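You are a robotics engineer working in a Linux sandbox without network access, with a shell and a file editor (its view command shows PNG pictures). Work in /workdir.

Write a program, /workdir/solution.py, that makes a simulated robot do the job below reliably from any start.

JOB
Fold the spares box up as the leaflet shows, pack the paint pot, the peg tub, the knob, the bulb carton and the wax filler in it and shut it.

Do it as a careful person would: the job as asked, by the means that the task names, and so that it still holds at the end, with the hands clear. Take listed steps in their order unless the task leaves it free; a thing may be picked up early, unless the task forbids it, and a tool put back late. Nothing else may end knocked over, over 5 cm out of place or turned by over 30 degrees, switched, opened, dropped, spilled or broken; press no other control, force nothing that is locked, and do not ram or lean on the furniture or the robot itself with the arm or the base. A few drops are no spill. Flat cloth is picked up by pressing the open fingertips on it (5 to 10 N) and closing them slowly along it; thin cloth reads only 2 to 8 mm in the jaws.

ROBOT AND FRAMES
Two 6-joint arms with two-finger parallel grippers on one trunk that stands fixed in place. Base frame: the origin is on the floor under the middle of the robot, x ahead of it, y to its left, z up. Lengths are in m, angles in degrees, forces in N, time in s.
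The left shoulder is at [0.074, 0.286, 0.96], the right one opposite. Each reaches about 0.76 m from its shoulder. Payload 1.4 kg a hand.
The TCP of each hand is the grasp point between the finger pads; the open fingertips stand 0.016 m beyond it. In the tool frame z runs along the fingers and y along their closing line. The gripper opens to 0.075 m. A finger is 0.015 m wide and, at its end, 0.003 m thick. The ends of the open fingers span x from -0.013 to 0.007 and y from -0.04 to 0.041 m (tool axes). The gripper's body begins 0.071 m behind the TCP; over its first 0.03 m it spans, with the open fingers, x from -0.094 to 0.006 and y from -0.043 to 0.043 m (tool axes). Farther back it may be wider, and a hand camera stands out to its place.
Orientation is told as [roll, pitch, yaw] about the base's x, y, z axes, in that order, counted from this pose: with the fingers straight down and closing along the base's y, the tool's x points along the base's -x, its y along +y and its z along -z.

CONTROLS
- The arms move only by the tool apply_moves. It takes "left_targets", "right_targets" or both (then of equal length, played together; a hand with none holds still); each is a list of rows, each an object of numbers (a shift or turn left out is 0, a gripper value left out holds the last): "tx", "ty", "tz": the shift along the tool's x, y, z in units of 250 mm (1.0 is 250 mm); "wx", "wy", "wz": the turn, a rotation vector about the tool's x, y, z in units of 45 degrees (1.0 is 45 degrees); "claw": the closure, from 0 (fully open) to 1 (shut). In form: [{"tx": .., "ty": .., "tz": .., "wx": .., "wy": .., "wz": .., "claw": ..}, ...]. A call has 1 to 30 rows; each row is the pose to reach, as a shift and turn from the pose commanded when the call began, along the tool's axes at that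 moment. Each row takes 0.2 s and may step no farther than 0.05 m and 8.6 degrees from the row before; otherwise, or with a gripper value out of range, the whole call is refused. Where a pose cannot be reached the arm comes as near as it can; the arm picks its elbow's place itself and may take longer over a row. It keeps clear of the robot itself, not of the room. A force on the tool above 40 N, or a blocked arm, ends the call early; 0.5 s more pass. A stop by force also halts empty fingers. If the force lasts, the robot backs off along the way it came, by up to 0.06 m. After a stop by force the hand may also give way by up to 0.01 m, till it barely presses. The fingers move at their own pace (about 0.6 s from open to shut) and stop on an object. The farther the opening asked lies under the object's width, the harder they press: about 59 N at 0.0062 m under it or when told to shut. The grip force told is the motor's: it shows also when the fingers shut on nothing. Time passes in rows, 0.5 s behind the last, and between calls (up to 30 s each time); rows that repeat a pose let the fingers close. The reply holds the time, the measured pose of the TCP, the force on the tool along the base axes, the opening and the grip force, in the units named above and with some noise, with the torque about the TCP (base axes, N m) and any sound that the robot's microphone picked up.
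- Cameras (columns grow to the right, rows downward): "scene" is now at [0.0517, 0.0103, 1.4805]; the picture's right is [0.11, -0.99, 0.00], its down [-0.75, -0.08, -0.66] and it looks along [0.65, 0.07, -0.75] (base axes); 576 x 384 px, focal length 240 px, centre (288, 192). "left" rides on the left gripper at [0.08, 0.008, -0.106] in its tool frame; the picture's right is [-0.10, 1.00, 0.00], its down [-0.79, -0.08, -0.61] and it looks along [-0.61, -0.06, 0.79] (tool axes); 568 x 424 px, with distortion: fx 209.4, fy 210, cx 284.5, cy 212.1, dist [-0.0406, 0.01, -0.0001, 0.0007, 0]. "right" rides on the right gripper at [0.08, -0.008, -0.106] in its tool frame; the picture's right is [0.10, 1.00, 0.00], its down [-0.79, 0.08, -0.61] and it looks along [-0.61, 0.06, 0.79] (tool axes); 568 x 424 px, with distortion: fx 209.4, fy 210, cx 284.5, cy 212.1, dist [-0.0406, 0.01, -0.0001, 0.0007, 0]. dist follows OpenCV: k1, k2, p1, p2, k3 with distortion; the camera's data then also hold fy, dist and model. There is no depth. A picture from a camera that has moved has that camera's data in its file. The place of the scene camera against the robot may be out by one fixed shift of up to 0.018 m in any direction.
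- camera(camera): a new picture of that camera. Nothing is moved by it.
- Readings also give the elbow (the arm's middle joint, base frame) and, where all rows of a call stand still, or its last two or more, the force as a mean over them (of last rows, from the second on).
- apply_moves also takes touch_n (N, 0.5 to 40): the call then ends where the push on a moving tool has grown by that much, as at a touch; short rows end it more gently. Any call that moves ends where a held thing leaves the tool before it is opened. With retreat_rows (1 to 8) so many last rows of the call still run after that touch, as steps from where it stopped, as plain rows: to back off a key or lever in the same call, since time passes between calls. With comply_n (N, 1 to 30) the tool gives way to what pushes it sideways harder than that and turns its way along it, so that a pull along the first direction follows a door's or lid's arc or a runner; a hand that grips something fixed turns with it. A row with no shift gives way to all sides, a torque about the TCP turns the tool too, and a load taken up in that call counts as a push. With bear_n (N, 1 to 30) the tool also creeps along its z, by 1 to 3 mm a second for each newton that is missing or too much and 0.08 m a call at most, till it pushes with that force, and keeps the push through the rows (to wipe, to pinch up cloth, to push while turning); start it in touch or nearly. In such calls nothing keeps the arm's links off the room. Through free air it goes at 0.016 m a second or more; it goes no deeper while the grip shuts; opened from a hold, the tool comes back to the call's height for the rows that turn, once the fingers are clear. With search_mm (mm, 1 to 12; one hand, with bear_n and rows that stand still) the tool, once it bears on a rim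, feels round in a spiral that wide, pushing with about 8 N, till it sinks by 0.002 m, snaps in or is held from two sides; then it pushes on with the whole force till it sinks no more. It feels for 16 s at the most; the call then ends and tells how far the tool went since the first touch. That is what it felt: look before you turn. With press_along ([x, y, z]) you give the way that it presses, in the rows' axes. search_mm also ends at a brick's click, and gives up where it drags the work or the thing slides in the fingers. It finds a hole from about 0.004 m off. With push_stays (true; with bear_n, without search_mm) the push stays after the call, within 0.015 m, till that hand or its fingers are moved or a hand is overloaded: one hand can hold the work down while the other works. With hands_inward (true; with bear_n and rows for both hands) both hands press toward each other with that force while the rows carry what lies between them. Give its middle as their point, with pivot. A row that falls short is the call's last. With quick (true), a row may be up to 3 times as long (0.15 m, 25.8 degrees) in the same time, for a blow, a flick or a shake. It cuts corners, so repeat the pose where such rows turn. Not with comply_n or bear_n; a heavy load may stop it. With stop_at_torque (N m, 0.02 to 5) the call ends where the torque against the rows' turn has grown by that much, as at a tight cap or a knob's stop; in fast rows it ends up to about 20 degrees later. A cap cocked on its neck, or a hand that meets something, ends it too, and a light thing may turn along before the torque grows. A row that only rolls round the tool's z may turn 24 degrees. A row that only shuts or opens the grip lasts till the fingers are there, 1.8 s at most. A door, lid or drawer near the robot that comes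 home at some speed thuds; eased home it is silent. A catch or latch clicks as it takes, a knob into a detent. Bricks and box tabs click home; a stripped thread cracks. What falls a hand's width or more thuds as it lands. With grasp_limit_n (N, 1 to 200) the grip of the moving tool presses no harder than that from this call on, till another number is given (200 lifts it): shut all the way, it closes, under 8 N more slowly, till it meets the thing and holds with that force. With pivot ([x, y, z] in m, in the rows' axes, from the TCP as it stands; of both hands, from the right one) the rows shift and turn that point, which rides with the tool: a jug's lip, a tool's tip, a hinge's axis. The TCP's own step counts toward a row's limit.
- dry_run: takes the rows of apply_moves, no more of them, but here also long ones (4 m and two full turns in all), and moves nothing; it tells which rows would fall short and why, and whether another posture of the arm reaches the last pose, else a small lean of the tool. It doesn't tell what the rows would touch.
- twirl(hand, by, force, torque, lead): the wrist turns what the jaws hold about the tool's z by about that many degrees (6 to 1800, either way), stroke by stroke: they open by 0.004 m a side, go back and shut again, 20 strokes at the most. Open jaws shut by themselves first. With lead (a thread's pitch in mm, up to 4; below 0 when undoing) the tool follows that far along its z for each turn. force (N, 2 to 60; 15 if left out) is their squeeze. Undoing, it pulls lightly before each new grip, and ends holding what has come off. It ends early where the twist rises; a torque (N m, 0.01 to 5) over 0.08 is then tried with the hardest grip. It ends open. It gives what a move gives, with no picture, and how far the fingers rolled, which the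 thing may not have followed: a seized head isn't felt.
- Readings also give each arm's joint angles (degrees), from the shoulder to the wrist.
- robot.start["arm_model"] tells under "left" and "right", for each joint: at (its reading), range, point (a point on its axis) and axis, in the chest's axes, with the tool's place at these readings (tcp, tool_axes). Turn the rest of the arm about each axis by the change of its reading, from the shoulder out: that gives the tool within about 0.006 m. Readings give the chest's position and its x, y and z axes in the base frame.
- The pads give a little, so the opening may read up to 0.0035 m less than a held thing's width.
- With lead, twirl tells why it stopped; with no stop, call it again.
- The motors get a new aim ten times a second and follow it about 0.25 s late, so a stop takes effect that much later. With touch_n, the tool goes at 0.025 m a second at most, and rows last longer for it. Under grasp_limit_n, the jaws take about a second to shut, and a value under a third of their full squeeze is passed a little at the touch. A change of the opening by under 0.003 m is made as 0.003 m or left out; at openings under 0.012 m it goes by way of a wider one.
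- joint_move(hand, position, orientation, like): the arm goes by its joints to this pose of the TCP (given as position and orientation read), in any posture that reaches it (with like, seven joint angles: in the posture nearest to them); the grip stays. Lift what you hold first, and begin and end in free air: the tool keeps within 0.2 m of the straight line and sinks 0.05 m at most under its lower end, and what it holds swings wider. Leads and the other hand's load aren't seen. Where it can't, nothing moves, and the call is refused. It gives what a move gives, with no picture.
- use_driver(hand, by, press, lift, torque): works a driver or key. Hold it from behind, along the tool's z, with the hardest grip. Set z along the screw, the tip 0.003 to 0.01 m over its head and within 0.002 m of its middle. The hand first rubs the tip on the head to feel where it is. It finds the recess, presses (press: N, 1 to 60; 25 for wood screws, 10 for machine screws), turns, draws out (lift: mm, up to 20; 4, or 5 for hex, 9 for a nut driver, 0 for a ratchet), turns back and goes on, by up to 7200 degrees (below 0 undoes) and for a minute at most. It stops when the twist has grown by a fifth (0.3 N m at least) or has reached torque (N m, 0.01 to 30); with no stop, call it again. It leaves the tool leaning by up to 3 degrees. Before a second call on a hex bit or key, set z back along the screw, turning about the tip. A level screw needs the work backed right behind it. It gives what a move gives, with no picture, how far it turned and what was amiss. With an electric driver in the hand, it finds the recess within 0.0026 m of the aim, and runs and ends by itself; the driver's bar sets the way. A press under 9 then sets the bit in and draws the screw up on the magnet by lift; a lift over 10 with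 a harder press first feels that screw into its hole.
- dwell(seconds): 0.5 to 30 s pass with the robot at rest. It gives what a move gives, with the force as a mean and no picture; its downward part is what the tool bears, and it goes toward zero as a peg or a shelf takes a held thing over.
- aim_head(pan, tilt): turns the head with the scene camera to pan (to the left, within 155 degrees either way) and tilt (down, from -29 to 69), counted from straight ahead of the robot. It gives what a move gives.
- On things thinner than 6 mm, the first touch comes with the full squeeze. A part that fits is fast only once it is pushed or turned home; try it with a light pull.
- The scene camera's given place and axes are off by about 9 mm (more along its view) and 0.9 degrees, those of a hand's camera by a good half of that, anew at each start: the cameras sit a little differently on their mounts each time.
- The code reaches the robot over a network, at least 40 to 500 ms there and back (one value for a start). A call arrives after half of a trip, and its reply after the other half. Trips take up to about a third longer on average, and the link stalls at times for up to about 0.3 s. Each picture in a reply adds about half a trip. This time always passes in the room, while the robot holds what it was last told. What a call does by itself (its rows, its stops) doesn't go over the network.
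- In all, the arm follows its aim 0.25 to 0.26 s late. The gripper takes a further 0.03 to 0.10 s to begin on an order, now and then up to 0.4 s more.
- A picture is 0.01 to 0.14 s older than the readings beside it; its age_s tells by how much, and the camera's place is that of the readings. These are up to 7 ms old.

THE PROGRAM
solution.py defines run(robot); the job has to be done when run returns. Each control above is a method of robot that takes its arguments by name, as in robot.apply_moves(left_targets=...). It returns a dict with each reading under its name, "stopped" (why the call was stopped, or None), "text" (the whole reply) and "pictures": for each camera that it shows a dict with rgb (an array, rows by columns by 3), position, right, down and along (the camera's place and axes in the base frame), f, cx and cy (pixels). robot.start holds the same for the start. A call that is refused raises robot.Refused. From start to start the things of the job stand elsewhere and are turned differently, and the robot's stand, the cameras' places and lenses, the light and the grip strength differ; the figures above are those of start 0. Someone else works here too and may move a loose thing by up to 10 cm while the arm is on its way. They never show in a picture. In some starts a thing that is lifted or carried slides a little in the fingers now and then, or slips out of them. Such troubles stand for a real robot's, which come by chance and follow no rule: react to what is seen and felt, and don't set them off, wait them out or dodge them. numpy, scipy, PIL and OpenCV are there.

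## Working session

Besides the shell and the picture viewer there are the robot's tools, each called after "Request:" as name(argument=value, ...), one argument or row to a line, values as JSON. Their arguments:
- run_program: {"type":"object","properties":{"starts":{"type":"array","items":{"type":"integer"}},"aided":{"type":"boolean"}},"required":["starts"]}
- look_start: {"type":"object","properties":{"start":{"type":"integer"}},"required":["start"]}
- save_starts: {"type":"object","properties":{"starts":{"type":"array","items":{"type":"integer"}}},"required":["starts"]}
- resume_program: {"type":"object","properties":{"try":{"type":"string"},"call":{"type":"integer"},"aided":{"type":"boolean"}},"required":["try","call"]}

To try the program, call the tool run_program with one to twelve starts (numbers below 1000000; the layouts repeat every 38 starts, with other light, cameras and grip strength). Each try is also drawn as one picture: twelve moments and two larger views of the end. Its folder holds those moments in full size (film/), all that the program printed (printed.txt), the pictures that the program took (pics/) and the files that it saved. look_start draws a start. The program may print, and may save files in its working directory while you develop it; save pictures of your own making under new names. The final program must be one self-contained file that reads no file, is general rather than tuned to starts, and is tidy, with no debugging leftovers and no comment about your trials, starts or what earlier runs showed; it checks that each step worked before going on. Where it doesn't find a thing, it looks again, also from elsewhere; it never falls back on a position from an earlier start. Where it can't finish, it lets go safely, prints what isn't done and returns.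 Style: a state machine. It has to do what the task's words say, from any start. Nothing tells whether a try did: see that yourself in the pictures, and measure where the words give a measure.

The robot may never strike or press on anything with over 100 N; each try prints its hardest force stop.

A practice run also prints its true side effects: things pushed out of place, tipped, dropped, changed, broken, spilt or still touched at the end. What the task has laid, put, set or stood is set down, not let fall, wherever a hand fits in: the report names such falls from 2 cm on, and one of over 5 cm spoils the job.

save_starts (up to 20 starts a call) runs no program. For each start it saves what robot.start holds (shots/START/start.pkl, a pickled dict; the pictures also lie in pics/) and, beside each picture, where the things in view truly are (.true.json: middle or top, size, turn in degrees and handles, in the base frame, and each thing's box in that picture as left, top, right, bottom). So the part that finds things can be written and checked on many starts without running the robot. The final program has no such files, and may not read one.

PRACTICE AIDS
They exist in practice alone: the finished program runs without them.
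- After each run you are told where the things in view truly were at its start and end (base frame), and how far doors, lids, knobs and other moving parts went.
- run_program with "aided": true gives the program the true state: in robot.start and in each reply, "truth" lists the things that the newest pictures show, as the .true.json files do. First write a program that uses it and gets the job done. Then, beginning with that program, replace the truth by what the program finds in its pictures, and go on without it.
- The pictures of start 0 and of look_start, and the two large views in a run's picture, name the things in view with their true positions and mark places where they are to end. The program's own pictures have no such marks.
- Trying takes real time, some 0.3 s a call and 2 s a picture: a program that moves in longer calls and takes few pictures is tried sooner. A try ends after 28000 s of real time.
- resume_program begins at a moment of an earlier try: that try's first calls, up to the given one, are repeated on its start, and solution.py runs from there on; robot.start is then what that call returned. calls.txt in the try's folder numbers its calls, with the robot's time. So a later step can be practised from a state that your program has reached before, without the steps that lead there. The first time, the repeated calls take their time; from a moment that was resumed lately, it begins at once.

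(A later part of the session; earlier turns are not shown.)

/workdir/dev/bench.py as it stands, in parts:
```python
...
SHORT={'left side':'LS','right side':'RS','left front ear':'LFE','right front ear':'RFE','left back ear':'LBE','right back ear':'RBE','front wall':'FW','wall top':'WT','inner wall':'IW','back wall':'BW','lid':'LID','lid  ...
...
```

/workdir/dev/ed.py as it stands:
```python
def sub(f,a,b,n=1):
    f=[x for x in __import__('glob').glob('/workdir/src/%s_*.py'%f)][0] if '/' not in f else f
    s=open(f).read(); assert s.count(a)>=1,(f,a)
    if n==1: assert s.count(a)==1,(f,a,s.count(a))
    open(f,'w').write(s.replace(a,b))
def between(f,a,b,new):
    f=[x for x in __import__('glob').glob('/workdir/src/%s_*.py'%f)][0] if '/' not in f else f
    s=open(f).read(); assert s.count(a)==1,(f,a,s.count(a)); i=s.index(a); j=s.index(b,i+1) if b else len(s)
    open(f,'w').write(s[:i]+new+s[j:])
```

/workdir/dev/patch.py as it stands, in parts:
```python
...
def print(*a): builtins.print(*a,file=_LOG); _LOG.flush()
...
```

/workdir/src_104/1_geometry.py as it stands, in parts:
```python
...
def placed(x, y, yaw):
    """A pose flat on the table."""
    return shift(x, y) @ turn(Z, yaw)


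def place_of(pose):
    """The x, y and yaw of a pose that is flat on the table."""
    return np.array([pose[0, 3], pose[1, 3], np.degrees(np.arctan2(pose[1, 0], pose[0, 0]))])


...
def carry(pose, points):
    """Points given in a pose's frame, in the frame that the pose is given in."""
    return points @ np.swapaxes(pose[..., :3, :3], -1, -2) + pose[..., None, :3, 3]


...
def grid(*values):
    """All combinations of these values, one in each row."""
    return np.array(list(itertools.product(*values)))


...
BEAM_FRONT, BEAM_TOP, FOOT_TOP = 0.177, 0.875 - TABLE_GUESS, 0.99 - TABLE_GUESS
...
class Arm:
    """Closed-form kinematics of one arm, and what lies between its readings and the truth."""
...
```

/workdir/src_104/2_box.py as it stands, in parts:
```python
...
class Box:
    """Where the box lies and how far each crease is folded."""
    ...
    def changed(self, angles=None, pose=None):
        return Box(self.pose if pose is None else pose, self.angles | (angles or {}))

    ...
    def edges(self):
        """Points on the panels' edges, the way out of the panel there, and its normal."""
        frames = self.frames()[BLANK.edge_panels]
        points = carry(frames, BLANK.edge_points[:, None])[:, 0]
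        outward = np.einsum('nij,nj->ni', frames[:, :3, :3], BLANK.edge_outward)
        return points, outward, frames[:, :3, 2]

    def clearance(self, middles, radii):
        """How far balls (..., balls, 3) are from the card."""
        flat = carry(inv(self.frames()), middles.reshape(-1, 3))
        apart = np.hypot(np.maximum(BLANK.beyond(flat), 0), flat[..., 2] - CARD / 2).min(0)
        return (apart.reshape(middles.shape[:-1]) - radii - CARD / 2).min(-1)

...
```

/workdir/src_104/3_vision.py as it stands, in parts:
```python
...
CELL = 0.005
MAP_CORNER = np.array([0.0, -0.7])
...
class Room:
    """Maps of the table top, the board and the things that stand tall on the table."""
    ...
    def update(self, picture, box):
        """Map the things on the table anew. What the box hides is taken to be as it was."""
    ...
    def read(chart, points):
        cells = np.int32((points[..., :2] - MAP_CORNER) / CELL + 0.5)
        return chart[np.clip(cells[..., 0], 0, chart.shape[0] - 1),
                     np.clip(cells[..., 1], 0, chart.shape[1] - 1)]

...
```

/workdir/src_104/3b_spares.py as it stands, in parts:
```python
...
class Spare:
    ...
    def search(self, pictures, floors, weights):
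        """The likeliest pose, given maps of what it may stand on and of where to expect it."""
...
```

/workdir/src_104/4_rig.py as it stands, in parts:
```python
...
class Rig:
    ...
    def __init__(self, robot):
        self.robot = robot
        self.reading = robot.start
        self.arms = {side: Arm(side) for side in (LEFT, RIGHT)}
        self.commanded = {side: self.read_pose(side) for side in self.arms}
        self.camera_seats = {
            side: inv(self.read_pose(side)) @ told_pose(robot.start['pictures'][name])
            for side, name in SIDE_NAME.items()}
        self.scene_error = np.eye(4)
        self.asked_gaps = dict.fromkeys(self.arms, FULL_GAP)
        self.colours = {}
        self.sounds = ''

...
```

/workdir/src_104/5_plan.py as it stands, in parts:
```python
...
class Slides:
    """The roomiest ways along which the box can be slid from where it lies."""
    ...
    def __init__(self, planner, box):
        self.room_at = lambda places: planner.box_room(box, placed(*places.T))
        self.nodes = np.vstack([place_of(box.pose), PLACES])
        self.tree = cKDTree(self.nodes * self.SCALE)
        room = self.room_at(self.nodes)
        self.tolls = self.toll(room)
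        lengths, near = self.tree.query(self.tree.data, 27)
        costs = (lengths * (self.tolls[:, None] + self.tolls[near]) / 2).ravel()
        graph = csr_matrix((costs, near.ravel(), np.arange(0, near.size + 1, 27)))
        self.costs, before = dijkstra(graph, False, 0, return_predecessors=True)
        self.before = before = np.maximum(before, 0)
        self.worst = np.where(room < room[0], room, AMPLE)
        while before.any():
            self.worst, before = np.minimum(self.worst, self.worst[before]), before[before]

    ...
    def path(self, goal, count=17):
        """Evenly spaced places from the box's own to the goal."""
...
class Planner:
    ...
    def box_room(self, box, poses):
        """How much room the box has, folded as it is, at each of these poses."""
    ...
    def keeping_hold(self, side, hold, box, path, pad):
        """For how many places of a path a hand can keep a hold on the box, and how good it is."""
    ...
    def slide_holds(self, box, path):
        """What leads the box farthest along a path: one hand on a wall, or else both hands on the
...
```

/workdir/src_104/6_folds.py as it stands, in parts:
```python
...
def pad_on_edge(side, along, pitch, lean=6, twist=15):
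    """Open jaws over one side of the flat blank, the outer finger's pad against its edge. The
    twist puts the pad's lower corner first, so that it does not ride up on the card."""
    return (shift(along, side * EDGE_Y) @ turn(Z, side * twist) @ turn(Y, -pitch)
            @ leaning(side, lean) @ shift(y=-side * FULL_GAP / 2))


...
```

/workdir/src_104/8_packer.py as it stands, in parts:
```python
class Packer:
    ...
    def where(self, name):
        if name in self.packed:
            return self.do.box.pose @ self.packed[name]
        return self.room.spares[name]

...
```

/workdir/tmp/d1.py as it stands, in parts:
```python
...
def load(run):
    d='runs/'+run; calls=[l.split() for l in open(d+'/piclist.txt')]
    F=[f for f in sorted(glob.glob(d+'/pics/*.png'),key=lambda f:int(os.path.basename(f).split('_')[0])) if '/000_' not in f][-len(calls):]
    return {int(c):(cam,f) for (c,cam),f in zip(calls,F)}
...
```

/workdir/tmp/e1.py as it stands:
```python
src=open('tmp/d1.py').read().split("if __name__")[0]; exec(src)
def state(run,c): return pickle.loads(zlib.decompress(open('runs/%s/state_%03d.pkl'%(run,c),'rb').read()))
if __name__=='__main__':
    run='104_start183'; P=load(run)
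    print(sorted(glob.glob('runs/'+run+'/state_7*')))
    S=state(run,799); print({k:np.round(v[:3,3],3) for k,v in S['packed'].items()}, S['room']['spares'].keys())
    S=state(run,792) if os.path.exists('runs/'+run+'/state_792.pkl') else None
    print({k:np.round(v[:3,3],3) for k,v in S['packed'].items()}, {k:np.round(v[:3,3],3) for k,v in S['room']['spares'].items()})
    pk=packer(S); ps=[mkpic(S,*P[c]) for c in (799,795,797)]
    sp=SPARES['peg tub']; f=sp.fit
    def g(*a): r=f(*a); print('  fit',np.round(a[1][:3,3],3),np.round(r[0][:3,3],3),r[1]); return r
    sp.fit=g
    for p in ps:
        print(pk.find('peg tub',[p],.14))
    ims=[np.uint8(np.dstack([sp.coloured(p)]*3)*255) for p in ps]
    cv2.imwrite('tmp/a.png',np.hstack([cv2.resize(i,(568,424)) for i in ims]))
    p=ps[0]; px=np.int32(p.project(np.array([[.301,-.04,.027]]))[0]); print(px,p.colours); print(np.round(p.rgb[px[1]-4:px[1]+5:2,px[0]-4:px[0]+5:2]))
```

View /workdir/tmp/a.png

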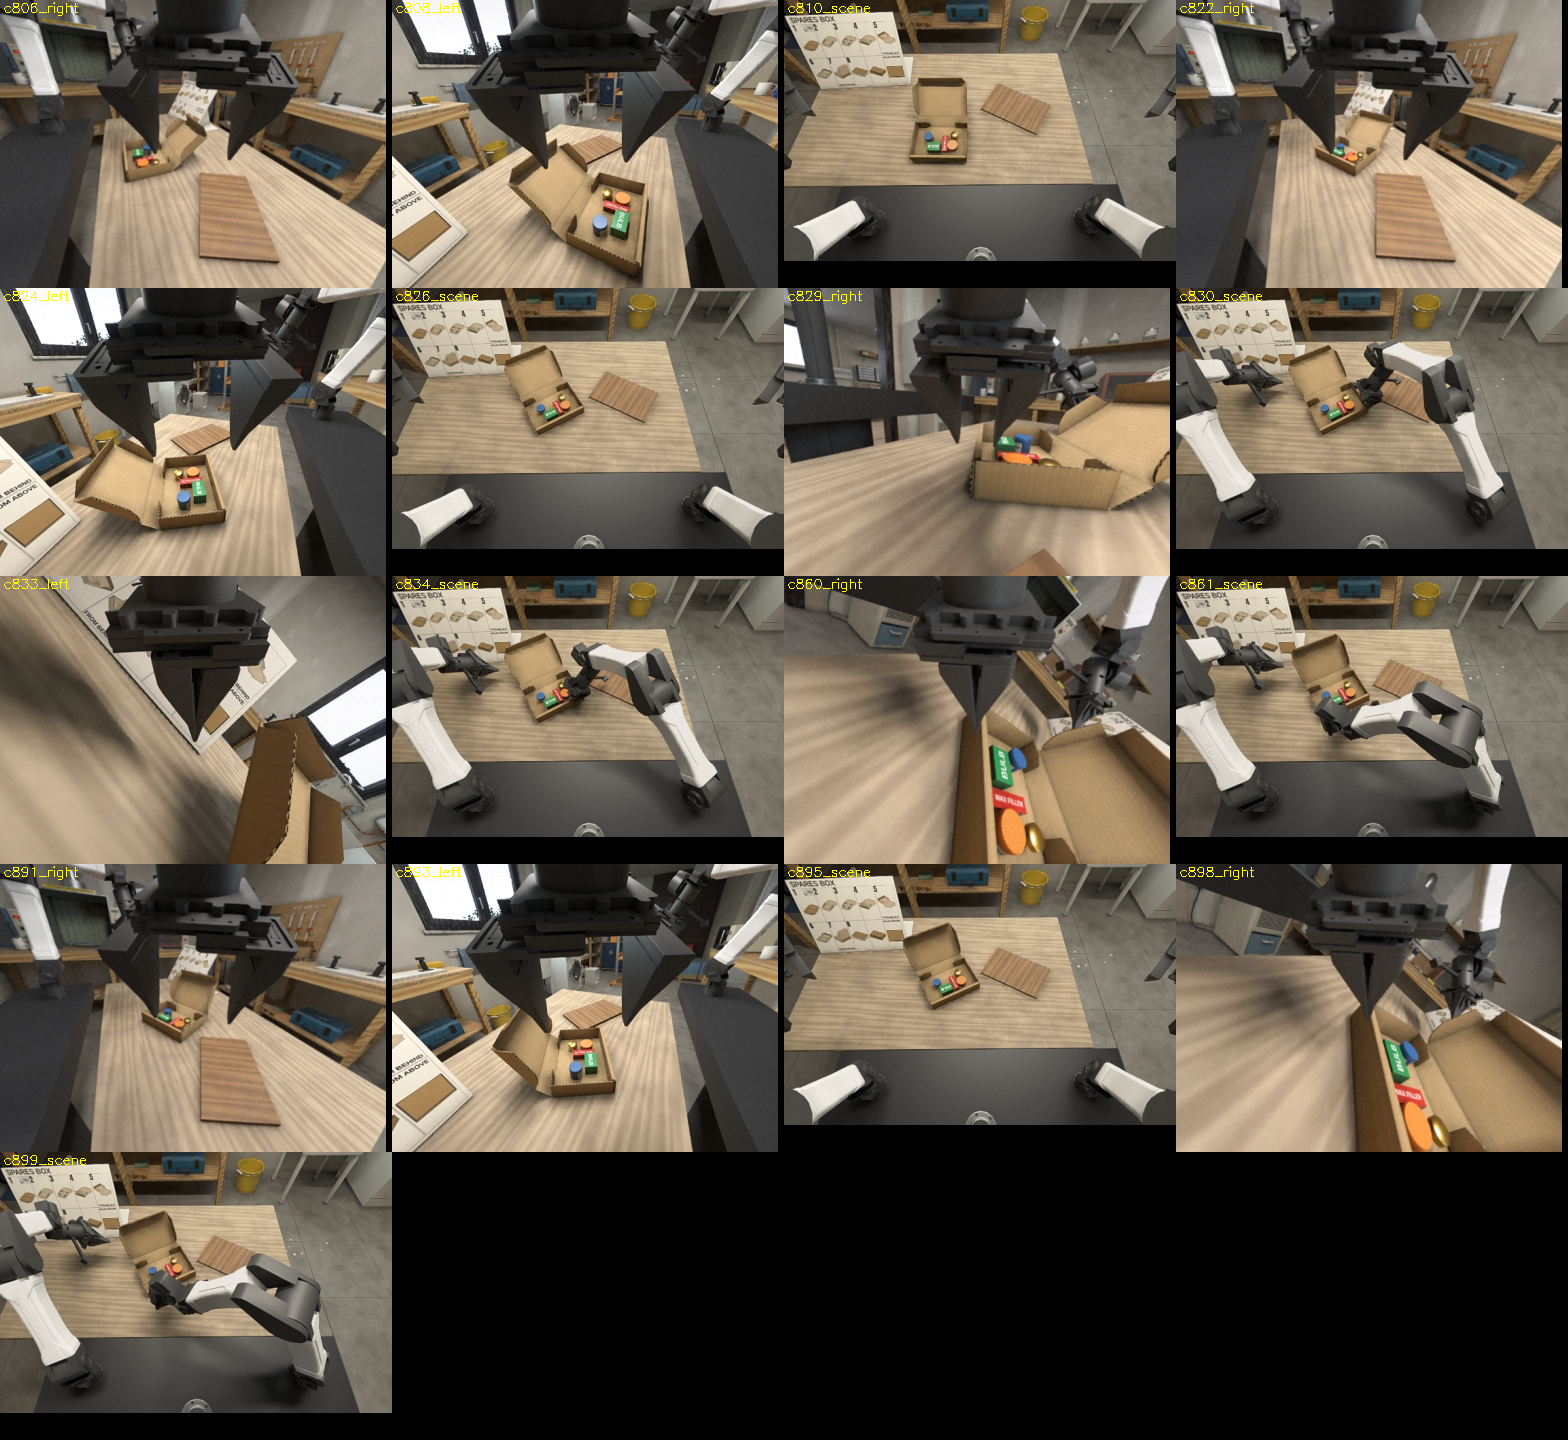

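```bash
cd /workdir; dev/lg 104_start180 | sed -n '/== inner wall/,/== pack/p' | cut -c1-150; sed -n 262,380p src/6_folds.py; sed -n 1,75p src/6_folds.py
```

```text
== inner wall #399 t=896 (0.414 0.168 -0.7) -1 10 0
 look #402 (0.415 0.167 -0.6)  
  #448 apply_moves  heard: click, click
 inspect #459 (0.413 0.171 -0.2)  
== left lid wing #459 t=999 (0.413 0.171 -0.2) 38 1 ('front', 20)
 look #463 (0.417 0.170 0.2) RBE=83 
 look #467 (0.420 0.171 -0.0)  
  #472 apply_moves stopped in row 4 (left hand): the held thing left the tool; the commanded pose is now the measured one 
 inspect #490 (0.411 0.171 -0.4) LW=79 
  choose lid flap room 28 (0.326 0.127 72) 30 1 ('front', 0)
 look #493 (0.407 0.171 -0.4) LBE=77 LW=90 
 inspect #506 (0.329 0.136 70.9) LBE=81 LW=81 RBE=83 
== lid flap #506 t=1110 (0.329 0.136 70.9) 38 1 ('front', 0)
 look #510 (0.330 0.134 70.8)  
 look #514 (0.330 0.137 70.9) LBE=83 
 inspect #536 (0.330 0.140 70.7)  
  choose right lid wing room 28 (0.307 0.203 -24) 30 0 ('side', 5)
 look #539 (0.333 0.136 70.7) LBE=78 RBE=79 
 inspect #552 (0.310 0.204 -23.6) LBE=83 LW=80 
== right lid wing #552 t=1215 (0.310 0.204 -23.6) 30 0 ('side', 5)
 look #556 (0.310 0.204 -22.8) LBE=79 LW=83 
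 look #560 (0.312 0.206 -22.9)  
 inspect #582 (0.319 0.210 -23.3)  
== right lid wing further #582 t=1272 (0.319 0.210 -23.3) 1 30
 look #585 (0.319 0.212 -23.3)  
 inspect #599 (0.321 0.213 -23.1)  
  choose room 28 (0.345 0.146 0) 1 20 0 0.04
 look #602 (0.320 0.213 -22.4) LBE=79 RBE=77 
 inspect #615 (0.345 0.153 -0.5) LW=79 RBE=80 
== back wall #615 t=1352 (0.345 0.153 -0.5) 1 20 20 0.04
 look #619 (0.351 0.155 -0.2) RBE=84 RW=93 
 look #623 (0.352 0.155 -0.1)  
 inspect #650 (0.352 0.159 -0.4) BW=37 TK=68 LBE=86 RW=100 
== pack #650 t=1418
    do.move(side, [tipped(angle) for angle in span(0, 85)])
    do.wait(SET_TIME)
    do.move(side, [tipped(angle) for angle in span(85, 0)])
    do.expect({'front wall': 40})
    let_go(do, side, tipped(0))


def at_flap(side, lean, x, z, gap=0.05, y=0.06, pitch=0):
    """Jaws that close along the box's x, with the inner fingertip at this place."""
    pose = shift(x, side * y, z) @ leaning(side, lean, pitch, -90 * side)
    return pose @ shift(y=-np.sign(pose[0, 1]) * gap / 2)


def meet_straight_flap(do, side, tip):
    """Stand the front flap up with the back of a finger. Returns the way on over the ears."""
    def behind_edge(angle):
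        cos, sin = cos_sin(angle)
        return -WALL_X - 0.1 * cos - 0.004, 0.1 * sin - 0.013

    def over_wall(angle):
        cos, sin = cos_sin(angle)
        return -0.0735 + 0.036 * sin, 0.05 + 0.036 * cos

    path = [behind_edge(angle) for angle in span(np.clip(do.box.raised_front(), 30, 60), 90, 12)]
    x, z = path[0]
    do.reach(side, tip(x - 0.018, z + 0.05, 0), 0.0)
    do.move(side, [tip(*at, 0) for at in [(x - 0.018, z)] + path], step=0.012)
    do.move(side, [tip(*over_wall(0))], 0.05, step=0.008)
    return [tip(*over_wall(angle)) for angle in span(-15, 132, 3)]


def meet_bent_flap(do, side, tip):
    """The same for a flap that has been rolled before: the outer finger closes the wall."""
    do.reach(side, tip(-0.125, 0.11, pitch=45), 0.05)
    do.move(side, [tip(-0.125, 0.065, pitch=45)])
    do.lever(side, [tip(x, 0.069, pitch=45) for x in span(-0.11, -0.043, 0.002)], 0.015, 6)
    return [tip(x, z, pitch=pitch)
            for x, z, pitch in np.linspace((-0.033, 0.069, 45), (-0.024, 0.026, 22), 22)]


def roll_front_wall(do, side, lean, helper_pitch):
    """Roll the front flap over the ears and pinch it home. Both side walls are stood upright
    first, as a leaning one holds its ear so high that the flap would catch on it."""
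    tip = partial(at_flap, side, lean)
    take_side_wall(do, -side, helper_pitch)
    do.move(-side, [wall_grip(-side, 90, helper_pitch)])
    do.reach(side, tip(-0.03, 0.08, 0, 0.15), 0.0)
    do.move(side, [tip(-0.03, 0.036, 0, y) for y in (0.15, 0.107, 0.107)], step=0.012)
    do.move(side, [tip(-0.03, z, 0, 0.14) for z in (0.04, 0.1)])
    meet_flap = meet_bent_flap if do.box.raised_front() > 85 else meet_straight_flap
    do.lever(side, meet_flap(do, side, tip), 0.01, 28)
    do.expect({'front wall': 90, 'wall top': 80, 'inner wall': 45})
    for gap in (0.03, 0.021):  # with the outer finger on the wall, the inner one cannot slip off
        do.jaws(side, gap)
        do.press(side, tip(gap - 0.078, 0.022, gap), 8)
    do.move(side, [tip(-0.058, 0.018, 0.021)], step=0.008)
    let_go(do, -side, wall_grip(-side, 90, helper_pitch))
    click_inner_wall(do, side, lean)


def click_inner_wall(do, side, lean):
    """Pinch the double wall, and let the pads creep down it: they drag the tabs home."""
    low = raised(front_grip(side, lean, 0.055), -0.007)
    do.grip(side, (DOUBLE_WALL[0], 0.03))
    for squeeze in (15, 12, 20, 20):
        do.jaws(side, 0.028)
        do.sink(side, low)
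        if do.pinch(side, 0.0088):
            do.jaws(side, 0.0, squeeze)
            for force in span(squeeze, 1.65 * squeeze, 3.5):
                do.press(side, low, force)
                if do.heard('click') or do.tip(side)[2] < 0.005:
                    break
            do.move(side, [low], step=0.008)
        if do.heard('click'):
            break
    else:
        raise Setback('the tabs did not click home')
    do.expect(TRAY)
    let_go(do, side, low, 0.03)


def fold_lid_flap(do, name, pitch, holder, share):
    """One hand tips the box, so that the other gets a finger under a flap of the lid."""
    def scoop(gap, out, height):
        return lid @ scoop_pose(name, 45, pitch, gap, out, height)

    side, lid = FLAPS[name].side, sprung_up(do.box, name)
    grip = partial(flap_grip, name, pitch=pitch)
    hold, reads = tipping_hold(-side, *holder)
    do.reach(side, scoop(FULL_GAP, 0.075, 0.06), FULL_GAP)
    take(do, -side, hold, 0.035, reads)
    do.look(side)
    do.move(side, [scoop(FULL_GAP, 0.075, 0.018)])
    do.move(-side, [nosed_up(8.5 if name == 'lid flap' else 11) @ hold])
    do.move(side, [scoop(FULL_GAP, 0.018, 0.018)], step=0.012)
    do.move(-side, [hold])
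    do.move(side, [scoop(0.03, out, 0.02) for out in (0.014, 0.006)], 0.03, step=0.008)
    do.move(side, [lid @ grip(45)])
    do.grip(side, ONE_CARD)
    let_go(do, -side, hold, 0.03)
    twist_up(do, side, name, grip, 45, 95 + share * (FLAPS[name].over - 95))


def behind_lid(side, angle, x, pitch, y=0.075, off=0.003, crease=0.0):
    """Closed fingers from one side at the outer face of the lid, raised in all by this angle."""
    crease = max(crease, angle - 90)
    lid = Box(np.eye(4), {'back wall': angle - crease, 'lid': crease}).frame('lid')
    tip = carry(lid, np.array([[x, side * y, -off]]))[0]
    return shift(*tip) @ leaning(side, 48, pitch - min(angle, 110) / 5)


def raise_back_wall(do, side, pitch, lean, along):
    """Tip the box, put closed fingers under the lid close to the back wall, and lever it up."""
    def rod(angle, **place):
        return behind_lid(side, angle, 0.165, pitch, **place)

    hold = front_grip(-side, lean, along)
    do.reach(side, raised(rod(0, y=0.15), 0.07), 0.0)
# ---------------------------------------------------------------------------------------------
# The folds. Each is written in the box frame; `do` is a Rehearsal or the Performer.
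#
# A fresh crease is stiff and springs flat again unless it is bent past about 30 degrees. After
# that it is soft, and comes back to about two thirds of the fold: so all folds go well past square.
# ---------------------------------------------------------------------------------------------

PIN_Y = SIDE_Y + 0.012
SET_TIME = 7  # seconds for which a fold is held
CREASED = 6.5  # a panel that rests above this angle has a soft crease
ONE_CARD, DOUBLE_WALL = (0.001, 0.006), (0.005, 0.013)  # what the jaws read on them

# The flaps that are folded by gripping and twisting: the way up, how far, a frame on the crease.
Flap = collections.namedtuple('Flap', 'side over crease')
FLAPS = {'left side': Flap(LEFT, 137, shift(0, SIDE_Y, CARD / 2)),
         'right side': Flap(RIGHT, 137, shift(0, -SIDE_Y, CARD / 2)),
         'left lid wing': Flap(LEFT, 148, shift(0.19, WING_Y, CARD / 2)),
         'right lid wing': Flap(RIGHT, 148, shift(0.19, -WING_Y, CARD / 2)),
         'lid flap': Flap(LEFT, 120, shift(FLAP_X, 0, CARD / 2) @ turn(Z, -90))}


def flap_grip(name, angle, pitch, along=0.0):
    """Fingers on both faces of a flap that stands at this angle."""
    side, _, crease = FLAPS[name]
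    return crease @ turn(X, side * angle) @ shift(along, side * 0.019) @ leaning(side, 90, pitch)


def wall_grip(side, angle, pitch):
    return flap_grip(f'{SIDE_NAME[side]} side', angle, pitch)


def between_ears(pitch):
    """Where on a side wall the wedge-shaped fingers are as far from one ear as from the other."""
    return 0.0007 * (pitch - 20)


def front_grip(side, lean, along=0.035):
    """Fingers on both faces of the finished front wall."""
    return shift(-0.0735, side * along, 0.022) @ leaning(side, lean, 0, -90 * side)


def wall_holds(box):
    """For each wall that stands, grips on it and what the jaws should read."""
    styles = [(pitch, along + between_ears(pitch))
              for along, pitch in grid((0, -0.027, 0.027), (15, 0, 30, -20))]
    holds = [([flap_grip(name, box.angles[name], *style) for style in styles], ONE_CARD)
             for name in SIDES if box.angles[name] > 60]
    if box.is_locked('inner wall'):
        holds.append(([front_grip(side, lean, 0.0) for lean in (0, 20, -20) for side in SIDE_NAME],
                      DOUBLE_WALL))
    return holds


def tipping_hold(side, wall, slant):
    """A grip on the front wall or on this hand's side wall, and what the jaws should read."""
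    if wall == 'front':
        return front_grip(side, slant), DOUBLE_WALL
    return shift(x=0.036 + between_ears(slant)) @ wall_grip(side, 89, slant), ONE_CARD


def nosed_up(angle):
    """The box tipped on its front edge, so that the lid leaves the table."""
    return turn(Y, -angle, (-0.078, 0, 0))


def take(do, side, pose, gap, reads):
    """Come down over a wall, check on the way that the box still lies there, and grip it."""
    do.reach(side, backed(pose, 0.055), gap)
    do.look(side)
    do.move(side, [pose], gap)
    do.grip(side, reads)


def standing_wall_grip(do, side, pitch):
    return wall_grip(side, do.angle(f'{SIDE_NAME[side]} side'), pitch)
```

```bash
cd /workdir; cat > tmp/e2.py <<'EOF'
exec(open('dev/bench.py').read())
for d in sorted(glob.glob('runs/104*')):
    L=pickle.load(open(d+'/looks.pkl','rb')); log=open(d+'/log.txt').read()
    bw=re.search(r'== back wall #(\d+)',log); sh=re.search(r'== shutting #(\d+)',log)
    if not bw: continue
    ins=[l for l in L if l['kind']=='inspect' and l['pics'][0]['call']>int(bw[1])-10 and (not sh or l['pics'][0]['call']<int(sh[1]))]
    print(d[-3:],*['\n    %s '%SHORT[k]+' '.join('%.0f'%l['after'][1][k] for l in ins[:10]) for k in ('left lid wing','right lid wing')])
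EOF
python3 tmp/e2.py; tail -5 runs/104_start180/printed.txt; grep -n "def fold_further" -A3 src/6_folds.py
```

```text
168 
    LW 86 86 86 86 86 86 86 87 
    RW 88 90 90 89 89 89 89 86
169 
    LW 87 87 87 87 87 87 87 88 
    RW 87 90 90 90 90 90 90 86
170 
    LW 84 86 86 86 86 86 86 85 
    RW 92 102 102 102 103 102 102 90
171 
    LW 85 86 86 86 86 86 86 86 86 86 
    RW 88 89 89 88 88 88 88 88 89 88
173 
    LW 88 88 88 89 89 89 88 88 89 87 
    RW 87 90 90 89 90 89 90 90 90 90
174 
    LW 86 87 87 87 87 87 87 87 87 88 
    RW 88 88 88 88 87 88 87 88 87 89
177 
    LW 85 85 85 85 86 86 86 85 86 77 
    RW 88 89 89 89 90 90 89 89 89 90
179 
    LW 87 88 88 88 88 88 88 88 87 
    RW 86 89 90 90 90 90 90 89 90
180 
    LW 79 80 80 80 80 80 80 80 80 79 
    RW 89 100 101 100 101 100 99 100 101 89
181 
    LW 88 87 87 87 87 87 87 86 
    RW 87 90 89 90 90 90 90 91
183 
    LW 88 88 88 88 87 88 87 87 87 
    RW 87 88 89 89 89 89 89 89 89
189:def fold_further(do, name, side, pitch):
190-    """Take a flap that stands already, but not upright enough, and fold it right over."""
191-    grip, first = partial(flap_grip, name, pitch=pitch), np.clip(do.angle(name) + 10, 55, 90)
192-    take(do, side, sprung_up(do.box, name) @ grip(first), 0.05, ONE_CARD)
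```

```bash
cd /workdir; sed -n 76,200p src/6_folds.py; sed -n 95,147p src/2_box.py
```

```text
def take_side_wall(do, side, pitch):
    take(do, side, standing_wall_grip(do, side, pitch), 0.04, ONE_CARD)


def let_go(do, side, pose, gap=0.025):
    do.jaws(side, gap)
    do.move(side, [backed(pose, 0.055)])
    do.leave(side)


def pin_pose(side, y, pitch):
    return shift(0, y, CARD) @ leaning(side, 20, pitch)


def pin(do, side, pose, force):
    """Hold the card down with closed fingers."""
    do.reach(side, backed(pose, 0.06), 0.0)
    do.look(side)
    do.move(side, [raised(pose, 0.01)])
    do.press(side, pose, force)


def unpin(do, side, pose):
    do.move(side, [pose], step=0.008)
    do.move(side, [backed(pose, 0.07)])


def pad_on_edge(side, along, pitch, lean=6, twist=15):
    """Open jaws over one side of the flat blank, the outer finger's pad against its edge. The
    twist puts the pad's lower corner first, so that it does not ride up on the card."""
    return (shift(along, side * EDGE_Y) @ turn(Z, side * twist) @ turn(Y, -pitch)
            @ leaning(side, lean) @ shift(y=-side * FULL_GAP / 2))


def off_edge(side, hold, height):
    return shift(0, side * 0.013, height) @ hold


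def meet_edge(do, side, hold, squeezes):
    """Draw a fingertip along the table up to the blank's edge, and press on that ever harder."""
    do.move(side, [off_edge(side, hold, 0.012)])
    do.press(side, off_edge(side, hold, 0), 2)
    for squeeze in squeezes:
        do.push(side, [hold], [[0, -side * squeeze, -2 - 0.25 * squeeze]], 0.008)


def start_side_by_edge(do, side, pin_pitch, pitch, along):
    """Pin one side and lift the blank by its other edge, till that side's crease has given."""
    def lift(angles, squeeze):
        cos, sin = cos_sin(angles)
        radius, raising = SIDE_Y + EDGE_Y, np.minimum(angles / 12, 2)
        pads = [pad_on_edge(-side, along, pitch + 0.5 * by, 6 - 0.35 * by) for by in angles]
        poses = shift(0, side * radius * (1 - cos), radius * sin) @ pads
        inward, upward = squeeze * cos + raising * sin, raising * cos - squeeze * sin
        forces = np.outer(inward, side * Y) + np.outer(upward, Z)
        do.push(-side, list(poses), forces, 0.008)
        do.arrived(-side, poses[-1], 0.02)

    hold = pad_on_edge(-side, along, pitch)
    do.reach(-side, off_edge(-side, hold, 0.06), FULL_GAP)
    pinned = pin_pose(side, side * PIN_Y, pin_pitch)
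    pin(do, side, pinned, 18)
    meet_edge(do, -side, hold, (3, 6, 9))
    lift(span(4, 12), 9)
    lift(span(20, 52), 8)
    do.wait(SET_TIME)
    lift(span(40, 2), 6)
    do.move(-side, [off_edge(-side, hold, 0.01), off_edge(-side, hold, 0.06)])
    unpin(do, side, pinned)


def start_side_by_wall(do, side, pin_pitch, pitch, along):
    """Pin one side and lift the blank by the opposite wall, till that side's crease has given."""
    def lifted(angle):
        return (turn(X, -side * angle, (0, side * SIDE_Y, CARD / 2)) @ shift(along)
                @ wall_grip(-side, 85 - 0.7 * angle, pitch))

    take(do, -side, shift(along) @ standing_wall_grip(do, -side, pitch), 0.04, ONE_CARD)
    pinned = pin_pose(side, side * PIN_Y, pin_pitch)
    pin(do, side, pinned, 18)
    do.move(-side, [lifted(angle) for angle in span(0, 60)])
    do.wait(SET_TIME)
    do.move(-side, [lifted(angle) for angle in span(60, 0)])
    let_go(do, -side, lifted(0))
    unpin(do, side, pinned)


def scoop_pose(name, lean, pitch, gap, out, height, along=0.0):
    """Open jaws aslant before a flap, the lower fingertip so far out from the crease."""
    side, _, crease = FLAPS[name]
    pose = crease @ shift(along, side * out, height - CARD / 2) @ leaning(side, lean, pitch)
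    return pose @ shift(y=np.sign(pose[2, 1]) * gap / 2)


def twist_up(do, side, name, grip, first, top):
    """Fold a gripped flap right over, which presses the rest of the box on the table."""
    last = min(88, 0.69 * top)
    do.move(side, [grip(angle) for angle in span(first, top)])
    do.wait(SET_TIME)
    do.move(side, [grip(angle) for angle in span(top, last)])
    do.expect({name: 0.69 * top - 15})
    do.jaws(side, 0.025)
    do.move(side, [raised(grip(last), 0.055)])


def sprung_up(box, name):
    """How a flap has been carried up from its place in the flat blank by a lid that is ajar."""
    ajar = 'lid' in name and box.raised_lid() > CREASED
    return inv(box.pose) @ box.frame('lid') if ajar else np.eye(4)


def fold_further(do, name, side, pitch):
    """Take a flap that stands already, but not upright enough, and fold it right over."""
    grip, first = partial(flap_grip, name, pitch=pitch), np.clip(do.angle(name) + 10, 55, 90)
    take(do, side, sprung_up(do.box, name) @ grip(first), 0.05, ONE_CARD)
    twist_up(do, side, name, grip, first, FLAPS[name].over)


def fold_side(do, side, pitch, along, helper_pitch, helper_along):
    name = f'{SIDE_NAME[side]} side'
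    scoop = partial(scoop_pose, name, 42, pitch, 0.03, along=along)
    grip = partial(flap_grip, name, pitch=pitch, along=along)
    if do.angle(name) < CREASED:
        return self.angles['back wall'] + self.angles['lid']

    def raised_front(self):
        """The same for the far end of the front wall's flap."""
        return sum(self.angles[name] for name in ('front wall', 'wall top', 'inner wall'))

    def is_locked(self, name):
        """Whether a crease is held by other panels, and mostly hidden by them."""
        if name in TRAY:
            return abs(self.angles['inner wall'] - TRAY['inner wall']) < 0.1
        return name in TUCKED and self.raised_lid() > 160

    def frames(self):
        """For each panel, the pose that takes it from the flat blank to where it is."""
        frames = [self.pose]
        for panel, name in list(enumerate(BLANK.names))[1:]:
            fold = turn(BLANK.axes[panel], self.angles[name], BLANK.pivots[panel])
            frames.append(frames[BLANK.parents[panel]] @ fold)
        return np.array(frames)

    def frame(self, name):
        return self.frames()[BLANK.names.index(name)]

    def edges(self):
        """Points on the panels' edges, the way out of the panel there, and its normal."""
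        frames = self.frames()[BLANK.edge_panels]
        points = carry(frames, BLANK.edge_points[:, None])[:, 0]
        outward = np.einsum('nij,nj->ni', frames[:, :3, :3], BLANK.edge_outward)
        return points, outward, frames[:, :3, 2]

    def clearance(self, middles, radii):
        """How far balls (..., balls, 3) are from the card."""
        flat = carry(inv(self.frames()), middles.reshape(-1, 3))
        apart = np.hypot(np.maximum(BLANK.beyond(flat), 0), flat[..., 2] - CARD / 2).min(0)
        return (apart.reshape(middles.shape[:-1]) - radii - CARD / 2).min(-1)

    def first_hit(self, eye, points):
        """The panel that each ray from the eye through a point meets first (-1: none), and
        how far along the way to that point."""
        to_flat = inv(self.frames())
        origin = carry(to_flat, eye[None])
        rays = carry(to_flat, points) - origin
        along = (CARD / 2 - origin[..., 2]) / (rays[..., 2] + 1e-12)
        inside = BLANK.beyond(origin + rays * along[..., None]) < CARD / 2
        along = np.where(inside & (along > 0), along, np.inf)
        nearest = along.min(0)
        return np.where(np.isfinite(nearest), along.argmin(0), -1), nearest


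def in_box(box, points):
    return (abs(carry(inv(box.pose), points)[..., :2]) < [WALL_X, SIDE_Y]).all(-1)
```

```bash
cd /workdir; cat > tmp/e3.py <<'EOF'
exec(open('tmp/e1.py').read().split("\nif __name__")[0])
def planner_of(S):
    rig=types.SimpleNamespace(arms={s:Arm(s) for s in (1,-1)},camera_seats=S['rig']['camera_seats'])
    for s in rig.arms: rig.arms[s].__dict__.update(S['arms'][s])
    room=Room.__new__(Room); room.__dict__=dict(S['room'],spares=dict(S['room']['spares'])); return Planner(rig,room)
if __name__=='__main__':
    S=state('104_start172',72); pl=planner_of(S); box=Box(*S['box']); print(place_of(box.pose),pl.box_room(box,box.pose[None]))
    sl=Slides(pl,box); path=sl.path(np.array([.382,.242,32]))
    print(np.round(path[::2],3)); print(np.round(pl.box_room(box,placed(*path.T))*1e3))
    for along in (0.04, 0, 0.09, -0.05, -0.1):
        styles = grid((10, 25, -20), (15, 0, 30, -15, -30))
        print(along,[[pl.keeping_hold(side,pad_on_edge(side, along, pitch, twist=twist),box,path,True)[0] for twist,pitch in styles] for side in (1,-1)])
    im=np.zeros(pl.room.board.shape+(3,),np.uint8); im[pl.room.on_table>0]=90; im[pl.room.board]=(0,90,180); im[pl.room.tall]=255
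    im=cv2.resize(im,None,fx=4,fy=4,interpolation=0)
    for pose,c in ((box.pose,(0,255,0)),(placed(*path[-1]),(255,200,0))):
        for p in carry(pose,box.changed(pose=np.eye(4)).edges()[0]): cv2.circle(im,tuple(int(v) for v in ((p[:2]-MAP_CORNER)/CELL*4)[::-1]),1,c)
    cv2.imwrite('tmp/a1.png',im[::-1,::-1][::2,::2])
EOF
python3 tmp/e3.py; dev/pic 104_start172 47,72 -c 3 -s 0.9; python3 -c "
import cv2,numpy as np
a,b=cv2.imread('tmp/a.png'),cv2.imread('tmp/a1.png'); h=max(a.shape[0],b.shape[0]); p=lambda i:np.pad(i,((0,h-i.shape[0]),(0,0),(0,0))); cv2.imwrite('tmp/a.png',np.hstack([p(a)[:,:1040],p(b)]))"
```

```text
[ 0.3057  0.1237 44.5327] [-0.0848]
[[ 0.306  0.124 44.533]
 [ 0.332  0.127 44.046]
 [ 0.355  0.138 44.   ]
 [ 0.363  0.161 44.   ]
 [ 0.367  0.186 43.203]
 [ 0.381  0.202 40.222]
 [ 0.395  0.218 36.929]
 [ 0.399  0.235 33.415]
 [ 0.382  0.242 32.   ]]
[-85. -65. -44. -26. -11. -10. -10.  -1.   8.  17.  23.  29.  34.  49.  48.  38.  21.]
0.04 [[0, 0, 0, 0, 17, 0, 0, 0, 10, 4, 0, 0, 0, 0, 17], [0, 0, 0, 0, 0, 0, 0, 0, 0, 0, 0, 0, 0, 0, 0]]
0 [[0, 0, 0, 0, 0, 0, 0, 0, 0, 0, 0, 0, 0, 0, 0], [0, 0, 0, 0, 0, 0, 0, 0, 0, 0, 0, 0, 0, 0, 0]]
0.09 [[0, 17, 0, 17, 13, 17, 17, 17, 7, 0, 0, 0, 0, 17, 11], [0, 0, 2, 0, 0, 0, 0, 2, 0, 0, 0, 0, 2, 0, 0]]
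-0.05 [[0, 0, 0, 0, 0, 0, 0, 0, 0, 0, 0, 0, 0, 0, 0], [1, 1, 1, 0, 0, 1, 1, 1, 0, 0, 1, 1, 1, 0, 0]]
-0.1 [[0, 0, 0, 0, 0, 0, 0, 0, 0, 0, 0, 0, 0, 0, 0], [5, 5, 0, 2, 0, 5, 5, 0, 3, 0, 5, 5, 5, 3, 0]]
```

View /workdir/tmp/a.png

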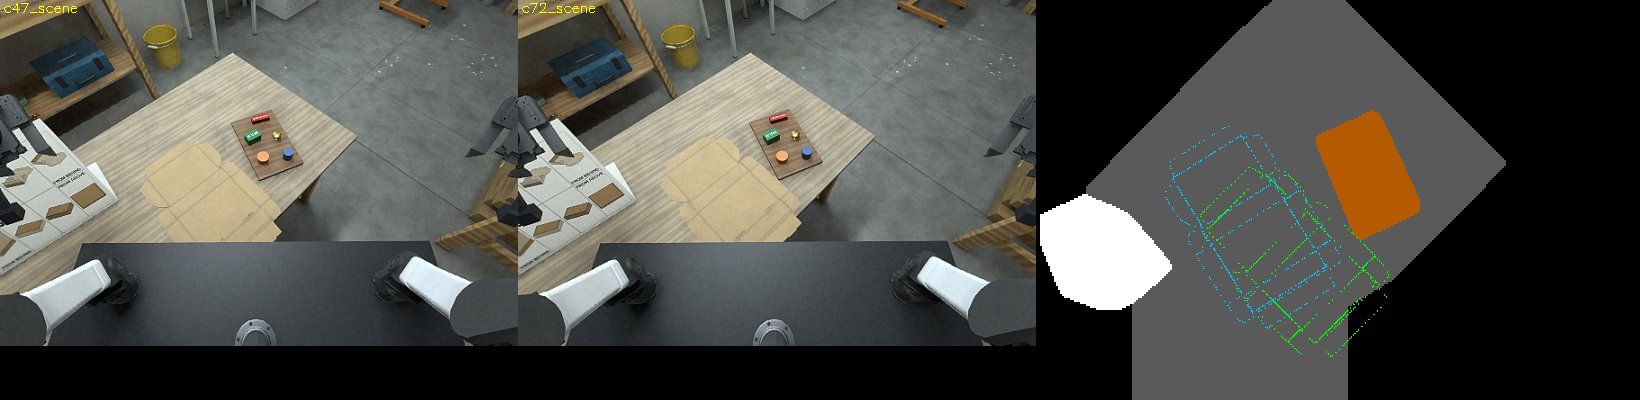

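```bash
cd /workdir; grep -n "BEAM" src/* | cut -c1-170; cat tmp/p1.py; diff <(grep -n -A9 "def box_room" src_097/5_plan.py) <(grep -n -A9 "def box_room" src/5_plan.py)
```

```text
src/1_geometry.py:126:BEAM_FRONT, BEAM_TOP, FOOT_TOP = 0.177, 0.875 - TABLE_GUESS, 0.99 - TABLE_GUESS
src/1_geometry.py:269:    beam = np.hypot(np.maximum(x - BEAM_FRONT, 0), np.maximum(z - BEAM_TOP, 0))
src/3_vision.py:88:        over_beam = points + (eye - points) * np.clip(BEAM_TOP / eye[2], 0, 1)
src/3_vision.py:90:                   & (np.minimum(points[:, 0], over_beam[:, 0]) > BEAM_FRONT + 0.025)
src/5_plan.py:166:                            points[..., 0].min(-1) - BEAM_FRONT)
src/8_packer.py:35:        likely &= (away < within) & (MAP_POINTS[..., 0] > BEAM_FRONT)
exec(open('dev/off.py').read())
import traceback
rooms=pickle.load(open('tmp/rooms.pkl','rb')); errs=pickle.load(open('tmp/errs.pkl','rb'))
AFTER={'left side':{'left side':79},'right side':{'right side':79},'front wall':{'front wall':40},'inner wall':{'front wall':90,'wall top':80,'inner wall':100,'left side':89,'right side':89,'left front ear':90,'right front ear':90},'back wall':{'back wall':42},'lid flap':{'lid flap':68},'packing':{},'lid':{},'left lid wing':{'left lid wing':87},'right lid wing':{'right lid wing':87}}
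SH={'left side':'LS','right side':'RS','left front ear':'LFE','right front ear':'RFE','left back ear':'LBE','right back ear':'RBE','front wall':'FW','inner wall':'IW','back wall':'BW','lid flap':'TK','left lid wing':'LW','right lid wing':'RW','packing':'PK','shutting':'LID'}
class Rg: camera_seats=Rig(type("R",(),dict(start=pickle.load(open("shots/0/start.pkl","rb"))))).camera_seats
def setup(k):
    rig=Rg(); rig.arms={s:Arm(s) for s in (1,-1)}
    for s in (1,-1): rig.arms[s].__dict__=errs[k][s]
    room=Room.__new__(Room); room.__dict__=copy.deepcopy(rooms[k][0]); return Planner(rig,room),Box(rooms[k][1])
def why(pl,box,n,place,style):
    P=placed(*place); r=Rehearsal(box); lines=[]; mv=r.move
    def move(side,poses,*a,**k):
        n0=len(r.moments); mv(side,poses,*a,**k); f=[x for x in traceback.extract_stack() if '6_folds' in x.filename or '5b' in x.filename][-1]; lines.extend(['%s:%d'%(f.name[:8],f.lineno)]*(len(r.moments)-n0))
    r.move=move; TASKS[n].step(r,**style); out=[(pl.box_room(box,P[None])[0],'box')]
    for (side,h,gap,o),ln in zip(r.moments,lines):
        H=(P@h)[None]; O=parked_pose(-side) if o is None else (P@o)[None]; a=pl.arms[side]; j,re=a.reach(H); b=a.balls(j); ob=pl.arms[-side].balls(pl.arms[-side].reach(O)[0]); hand=hand_balls(gap); m=carry(H,hand[:,:3])
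        st=np.minimum(j-JOINT_RANGE[0],JOINT_RANGE[1]-j)[0]; t='LR'[side<0]+' '+ln+' '
        out+=[(re[0],t+('j%d'%(st.argmin()+1) if abs(st.min()*METRES_PER_DEGREE-re[0])<1e-6 else 'far')),(trunk_clearance(*b)[0]-.004,t+'trunk'),(ball_clearance(*b,*ob)[0]-.008,t+'arm'),(pl.room.clearance(carry(H,hand[:,:3]),hand[:,3])[0],t+'room'),(np.where(m[...,2]<.008,Room.read(pl.room.on_table,m),1).min(),t+'edge')]
    out.sort(); seen=[]; 
    for v,t in out:
        if v<out[0][0]+.008 and (t[0],t.split()[-1]) not in [(u[0],u.split()[-1]) for _,u in seen]: seen.append((v,t))
    return '; '.join('%s %d'%(t,round(v*1e3)) for v,t in seen[:4])
def plan(k,steps=99,verbose=False):
    pl,box=setup(k)
    if steps<0:
        box=box.changed(TRAY|{'left back ear':82,'right back ear':82},placed(*pl.choose(lambda do:0,{},box,PLACES)[1])); steps=99
    if 1: job=Job.__new__(Job); job.planner=pl; job.do=Rg(); out='%d: '%k; job.tries=collections.Counter()
    for step in LEAFLET[:steps]:
        job.do.box=box; job.due=[n for n in step if n=='packing' or job.is_due(n)]
        while job.due:
            job.do.box=box; sl=Slides(pl,box); room,place,style,n=job.best_task(partial(pl.best_place,slides=sl)); ok=''
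            try:
                for it in range(4):
                    if distance_between(place,place_of(box.pose))<.003: break
                    box=box.changed(pose=placed(*pl.slide_holds(box,(Slides(pl,box) if it else sl).path(place))[-1][-1]))
            except Setback as e: ok='!'+str(e)[:12]
            if verbose>1 or verbose and (room<.012 or ok): out+='\n %s %d %s %s %s %s'%(SH.get(n,n),round(room*1e3),np.int32(place*[100,100,1]),list((style or {}).values()),ok,why(pl,box,n,place,style) if style else '')
            elif room<.012 or ok: out+='%s %d%s, '%(SH.get(n,n),round(room*1e3),ok)
            r=Rehearsal(box); style and TASKS[n].step(r,**style); box=box.changed(r.box.angles if style else AFTER.get(n,{n:82}),placed(*place)); (job.due.remove(n) if n=='packing' or not style or not job.__setattr__('do',job.do) and not (setattr(job.do,'box',box) or job.is_due(n)) else 0)
            if n=='packing': pl.room.spares={}
    return out
if __name__=='__main__':
    from multiprocessing import Pool
    ks=[int(a) for a in sys.argv[1:] if a.isdigit()] or range(38); st=[int(a[1:]) for a in sys.argv[1:] if a[0]=='s']
    with Pool(2) as p: R=p.starmap(plan,[(k,st[0] if st else 99,sum(a.count('v') for a in sys.argv[1:])) for k in ks],1)
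    print('fine:',*[r[:-2] for r in R if r.endswith(': ')]); print('\n'.join(r for r in R if not r.endswith(': ')))
1,8c1,9
< 160:    def box_room(self, box, poses):
< 161-        """How much room the box has, folded as it is, at each of these poses."""
< 162-        points = carry(poses, box.changed(pose=np.eye(4)).edges()[0][::4])
< 163-        floor = carry(poses, BLANK.corners[0])
< 164-        on_table = np.minimum(Room.read(self.room.on_table, points).min(-1) + 0.075,
< 165-                              Room.read(self.room.on_table, floor).min(-1) + 0.015)
< 166-        beside = self.room.clearance(points, np.zeros(points.shape[-2]))
< 167-        return np.minimum(on_table, 1.5 * np.minimum(beside, points[..., 0].min(-1) - BEAM_FACE))
---
> 159:    def box_room(self, box, poses):
> 160-        """How much room the box has, folded as it is, at each of these poses."""
> 161-        points = carry(poses, box.changed(pose=np.eye(4)).edges()[0][::4])
> 162-        floor = carry(poses, BLANK.corners[0])
> 163-        on_table = np.minimum(Room.read(self.room.on_table, points).min(-1) + 0.075,
> 164-                              Room.read(self.room.on_table, floor).min(-1) + 0.015)
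> 165-        beside = np.minimum(self.room.clearance(points, np.zeros(points.shape[-2])),
> 166-                            points[..., 0].min(-1) - BEAM_FRONT)
> 167-        return np.minimum(on_table, 1.5 * (beside + 0.004))
10d10
< 169-    def arm_room(self, side, poses, other_poses, hand=hand_balls(0.05)):
```

```bash
cd /workdir; cat > tmp/ed1.py <<'EOF'
exec(open('dev/ed.py').read())
sub('5','''    def box_room(self, box, poses):
        """How much room the box has, folded as it is, at each of these poses."""''','''    def box_room(self, box, poses, passing=False):
        """How much room the box has, folded as it is, at each of these poses. In passing, card
        that lies flat may go under the beam."""''')
sub('5','''        beside = np.minimum(self.room.clearance(points, np.zeros(points.shape[-2])),
                            points[..., 0].min(-1) - BEAM_FRONT)
''','''        from_beam = points[..., 0] - BEAM_FRONT
        from_beam = np.where(passing & (points[..., 2] < 0.008), 0.022 + from_beam / 8, from_beam)
        beside = np.minimum(self.room.clearance(points, np.zeros(points.shape[-2])),
                            from_beam.min(-1))
''')
sub('5','planner.box_room(box, placed(*places.T))','planner.box_room(box, placed(*places.T), passing=True)')
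EOF
python3 tmp/ed1.py; cat > tmp/e4.py <<'EOF'
exec(open('tmp/e3.py').read().split("\nif __name__")[0])
for run,c,goal in (('104_start172',47,[.382,.242,32]),('104_start172',72,[.382,.242,32]),('100_start134',47,[.382,.242,32])):
    if not os.path.exists('runs/%s/state_%03d.pkl'%(run,c)): print(glob.glob('runs/%s/state*'%run)); continue
    S=state(run,c); pl=planner_of(S); box=Box(*S['box']); print(run,place_of(box.pose))
    for it in range(4):
        sl=Slides(pl,box); path=sl.path(np.array(goal))
        try: p=pl.slide_holds(box,path)[2]
        except Setback as e: print(e); print(np.round(path[::2],3)); break
        print('  ',len(p),np.round(p[[len(p)//4,len(p)//2,-1]],3).tolist(),np.round(sl.room_at(p)*1e3)); box=box.changed(pose=placed(*p[-1]))
        if len(p)==17: break
EOF
python3 tmp/e4.py
```

```text
104_start172 [ 0.2832  0.1308 43.35  ]
   17 [[0.308, 0.159, 40.513], [0.333, 0.186, 37.675], [0.382, 0.242, 32.0]] [16. 24. 26. 27. 28. 29. 30. 31. 32. 33. 34. 35. 36. 38. 39. 40. 41.]
104_start172 [ 0.3057  0.1237 44.5327]
   9 [[0.31, 0.143, 43.516], [0.319, 0.158, 41.726], [0.346, 0.186, 39.978]] [ 2. 13. 19. 23. 29. 29. 32. 34. 34.]
   17 [[0.355, 0.2, 37.983], [0.364, 0.214, 35.989], [0.382, 0.242, 32.0]] [34. 35. 36. 36. 36. 37. 37. 38. 38. 38. 39. 39. 39. 40. 40. 40. 41.]
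['runs/100_start134/state_124.pkl', 'runs/100_start134/state_104.pkl', 'runs/100_start134/state_149.pkl', 'runs/100_start134/state_196.pkl', 'runs/100_start134/state_122.pkl', 'runs/100_start134/state_232.pkl', 'runs/100_start134/state_151.pkl', 'runs/100_start134/state_065.pkl', 'runs/100_start134/state_088.pkl', 'runs/100_start134/state_097.pkl', 'runs/100_start134/state_203.pkl', 'runs/100_start134/state_187.pkl', 'runs/100_start134/state_169.pkl', 'runs/100_start134/state_185.pkl', 'runs/100_start134/state_214.pkl', 'runs/100_start134/state_115.pkl', 'runs/100_start134/state_167.pkl', 'runs/100_start134/state_212.pkl', 'runs/100_start134/state_205.pkl', 'runs/100_start134/state_131.pkl', 'runs/100_start134/state_239.pkl', 'runs/100_start134/state_106.pkl', 'runs/100_start134/state_221.pkl', 'runs/100_start134/state_048.pkl', 'runs/100_start134/state_113.pkl', 'runs/100_start134/state_142.pkl', 'runs/100_start134/state_041.pkl', 'runs/100_start134/state_140.pkl', 'runs/100_start134/state_230.pkl', 'runs/100_start134/state_194.pkl', 'runs/100_start134/state_072.pkl', 'runs/100_start134/state_158.pkl', 'runs/100_start134/state_223.pkl', 'runs/100_start134/state_176.pkl', 'runs/100_start134/state_160.pkl', 'runs/100_start134/state_095.pkl', 'runs/100_start134/state_133.pkl', 'runs/100_start134/state_178.pkl']
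```

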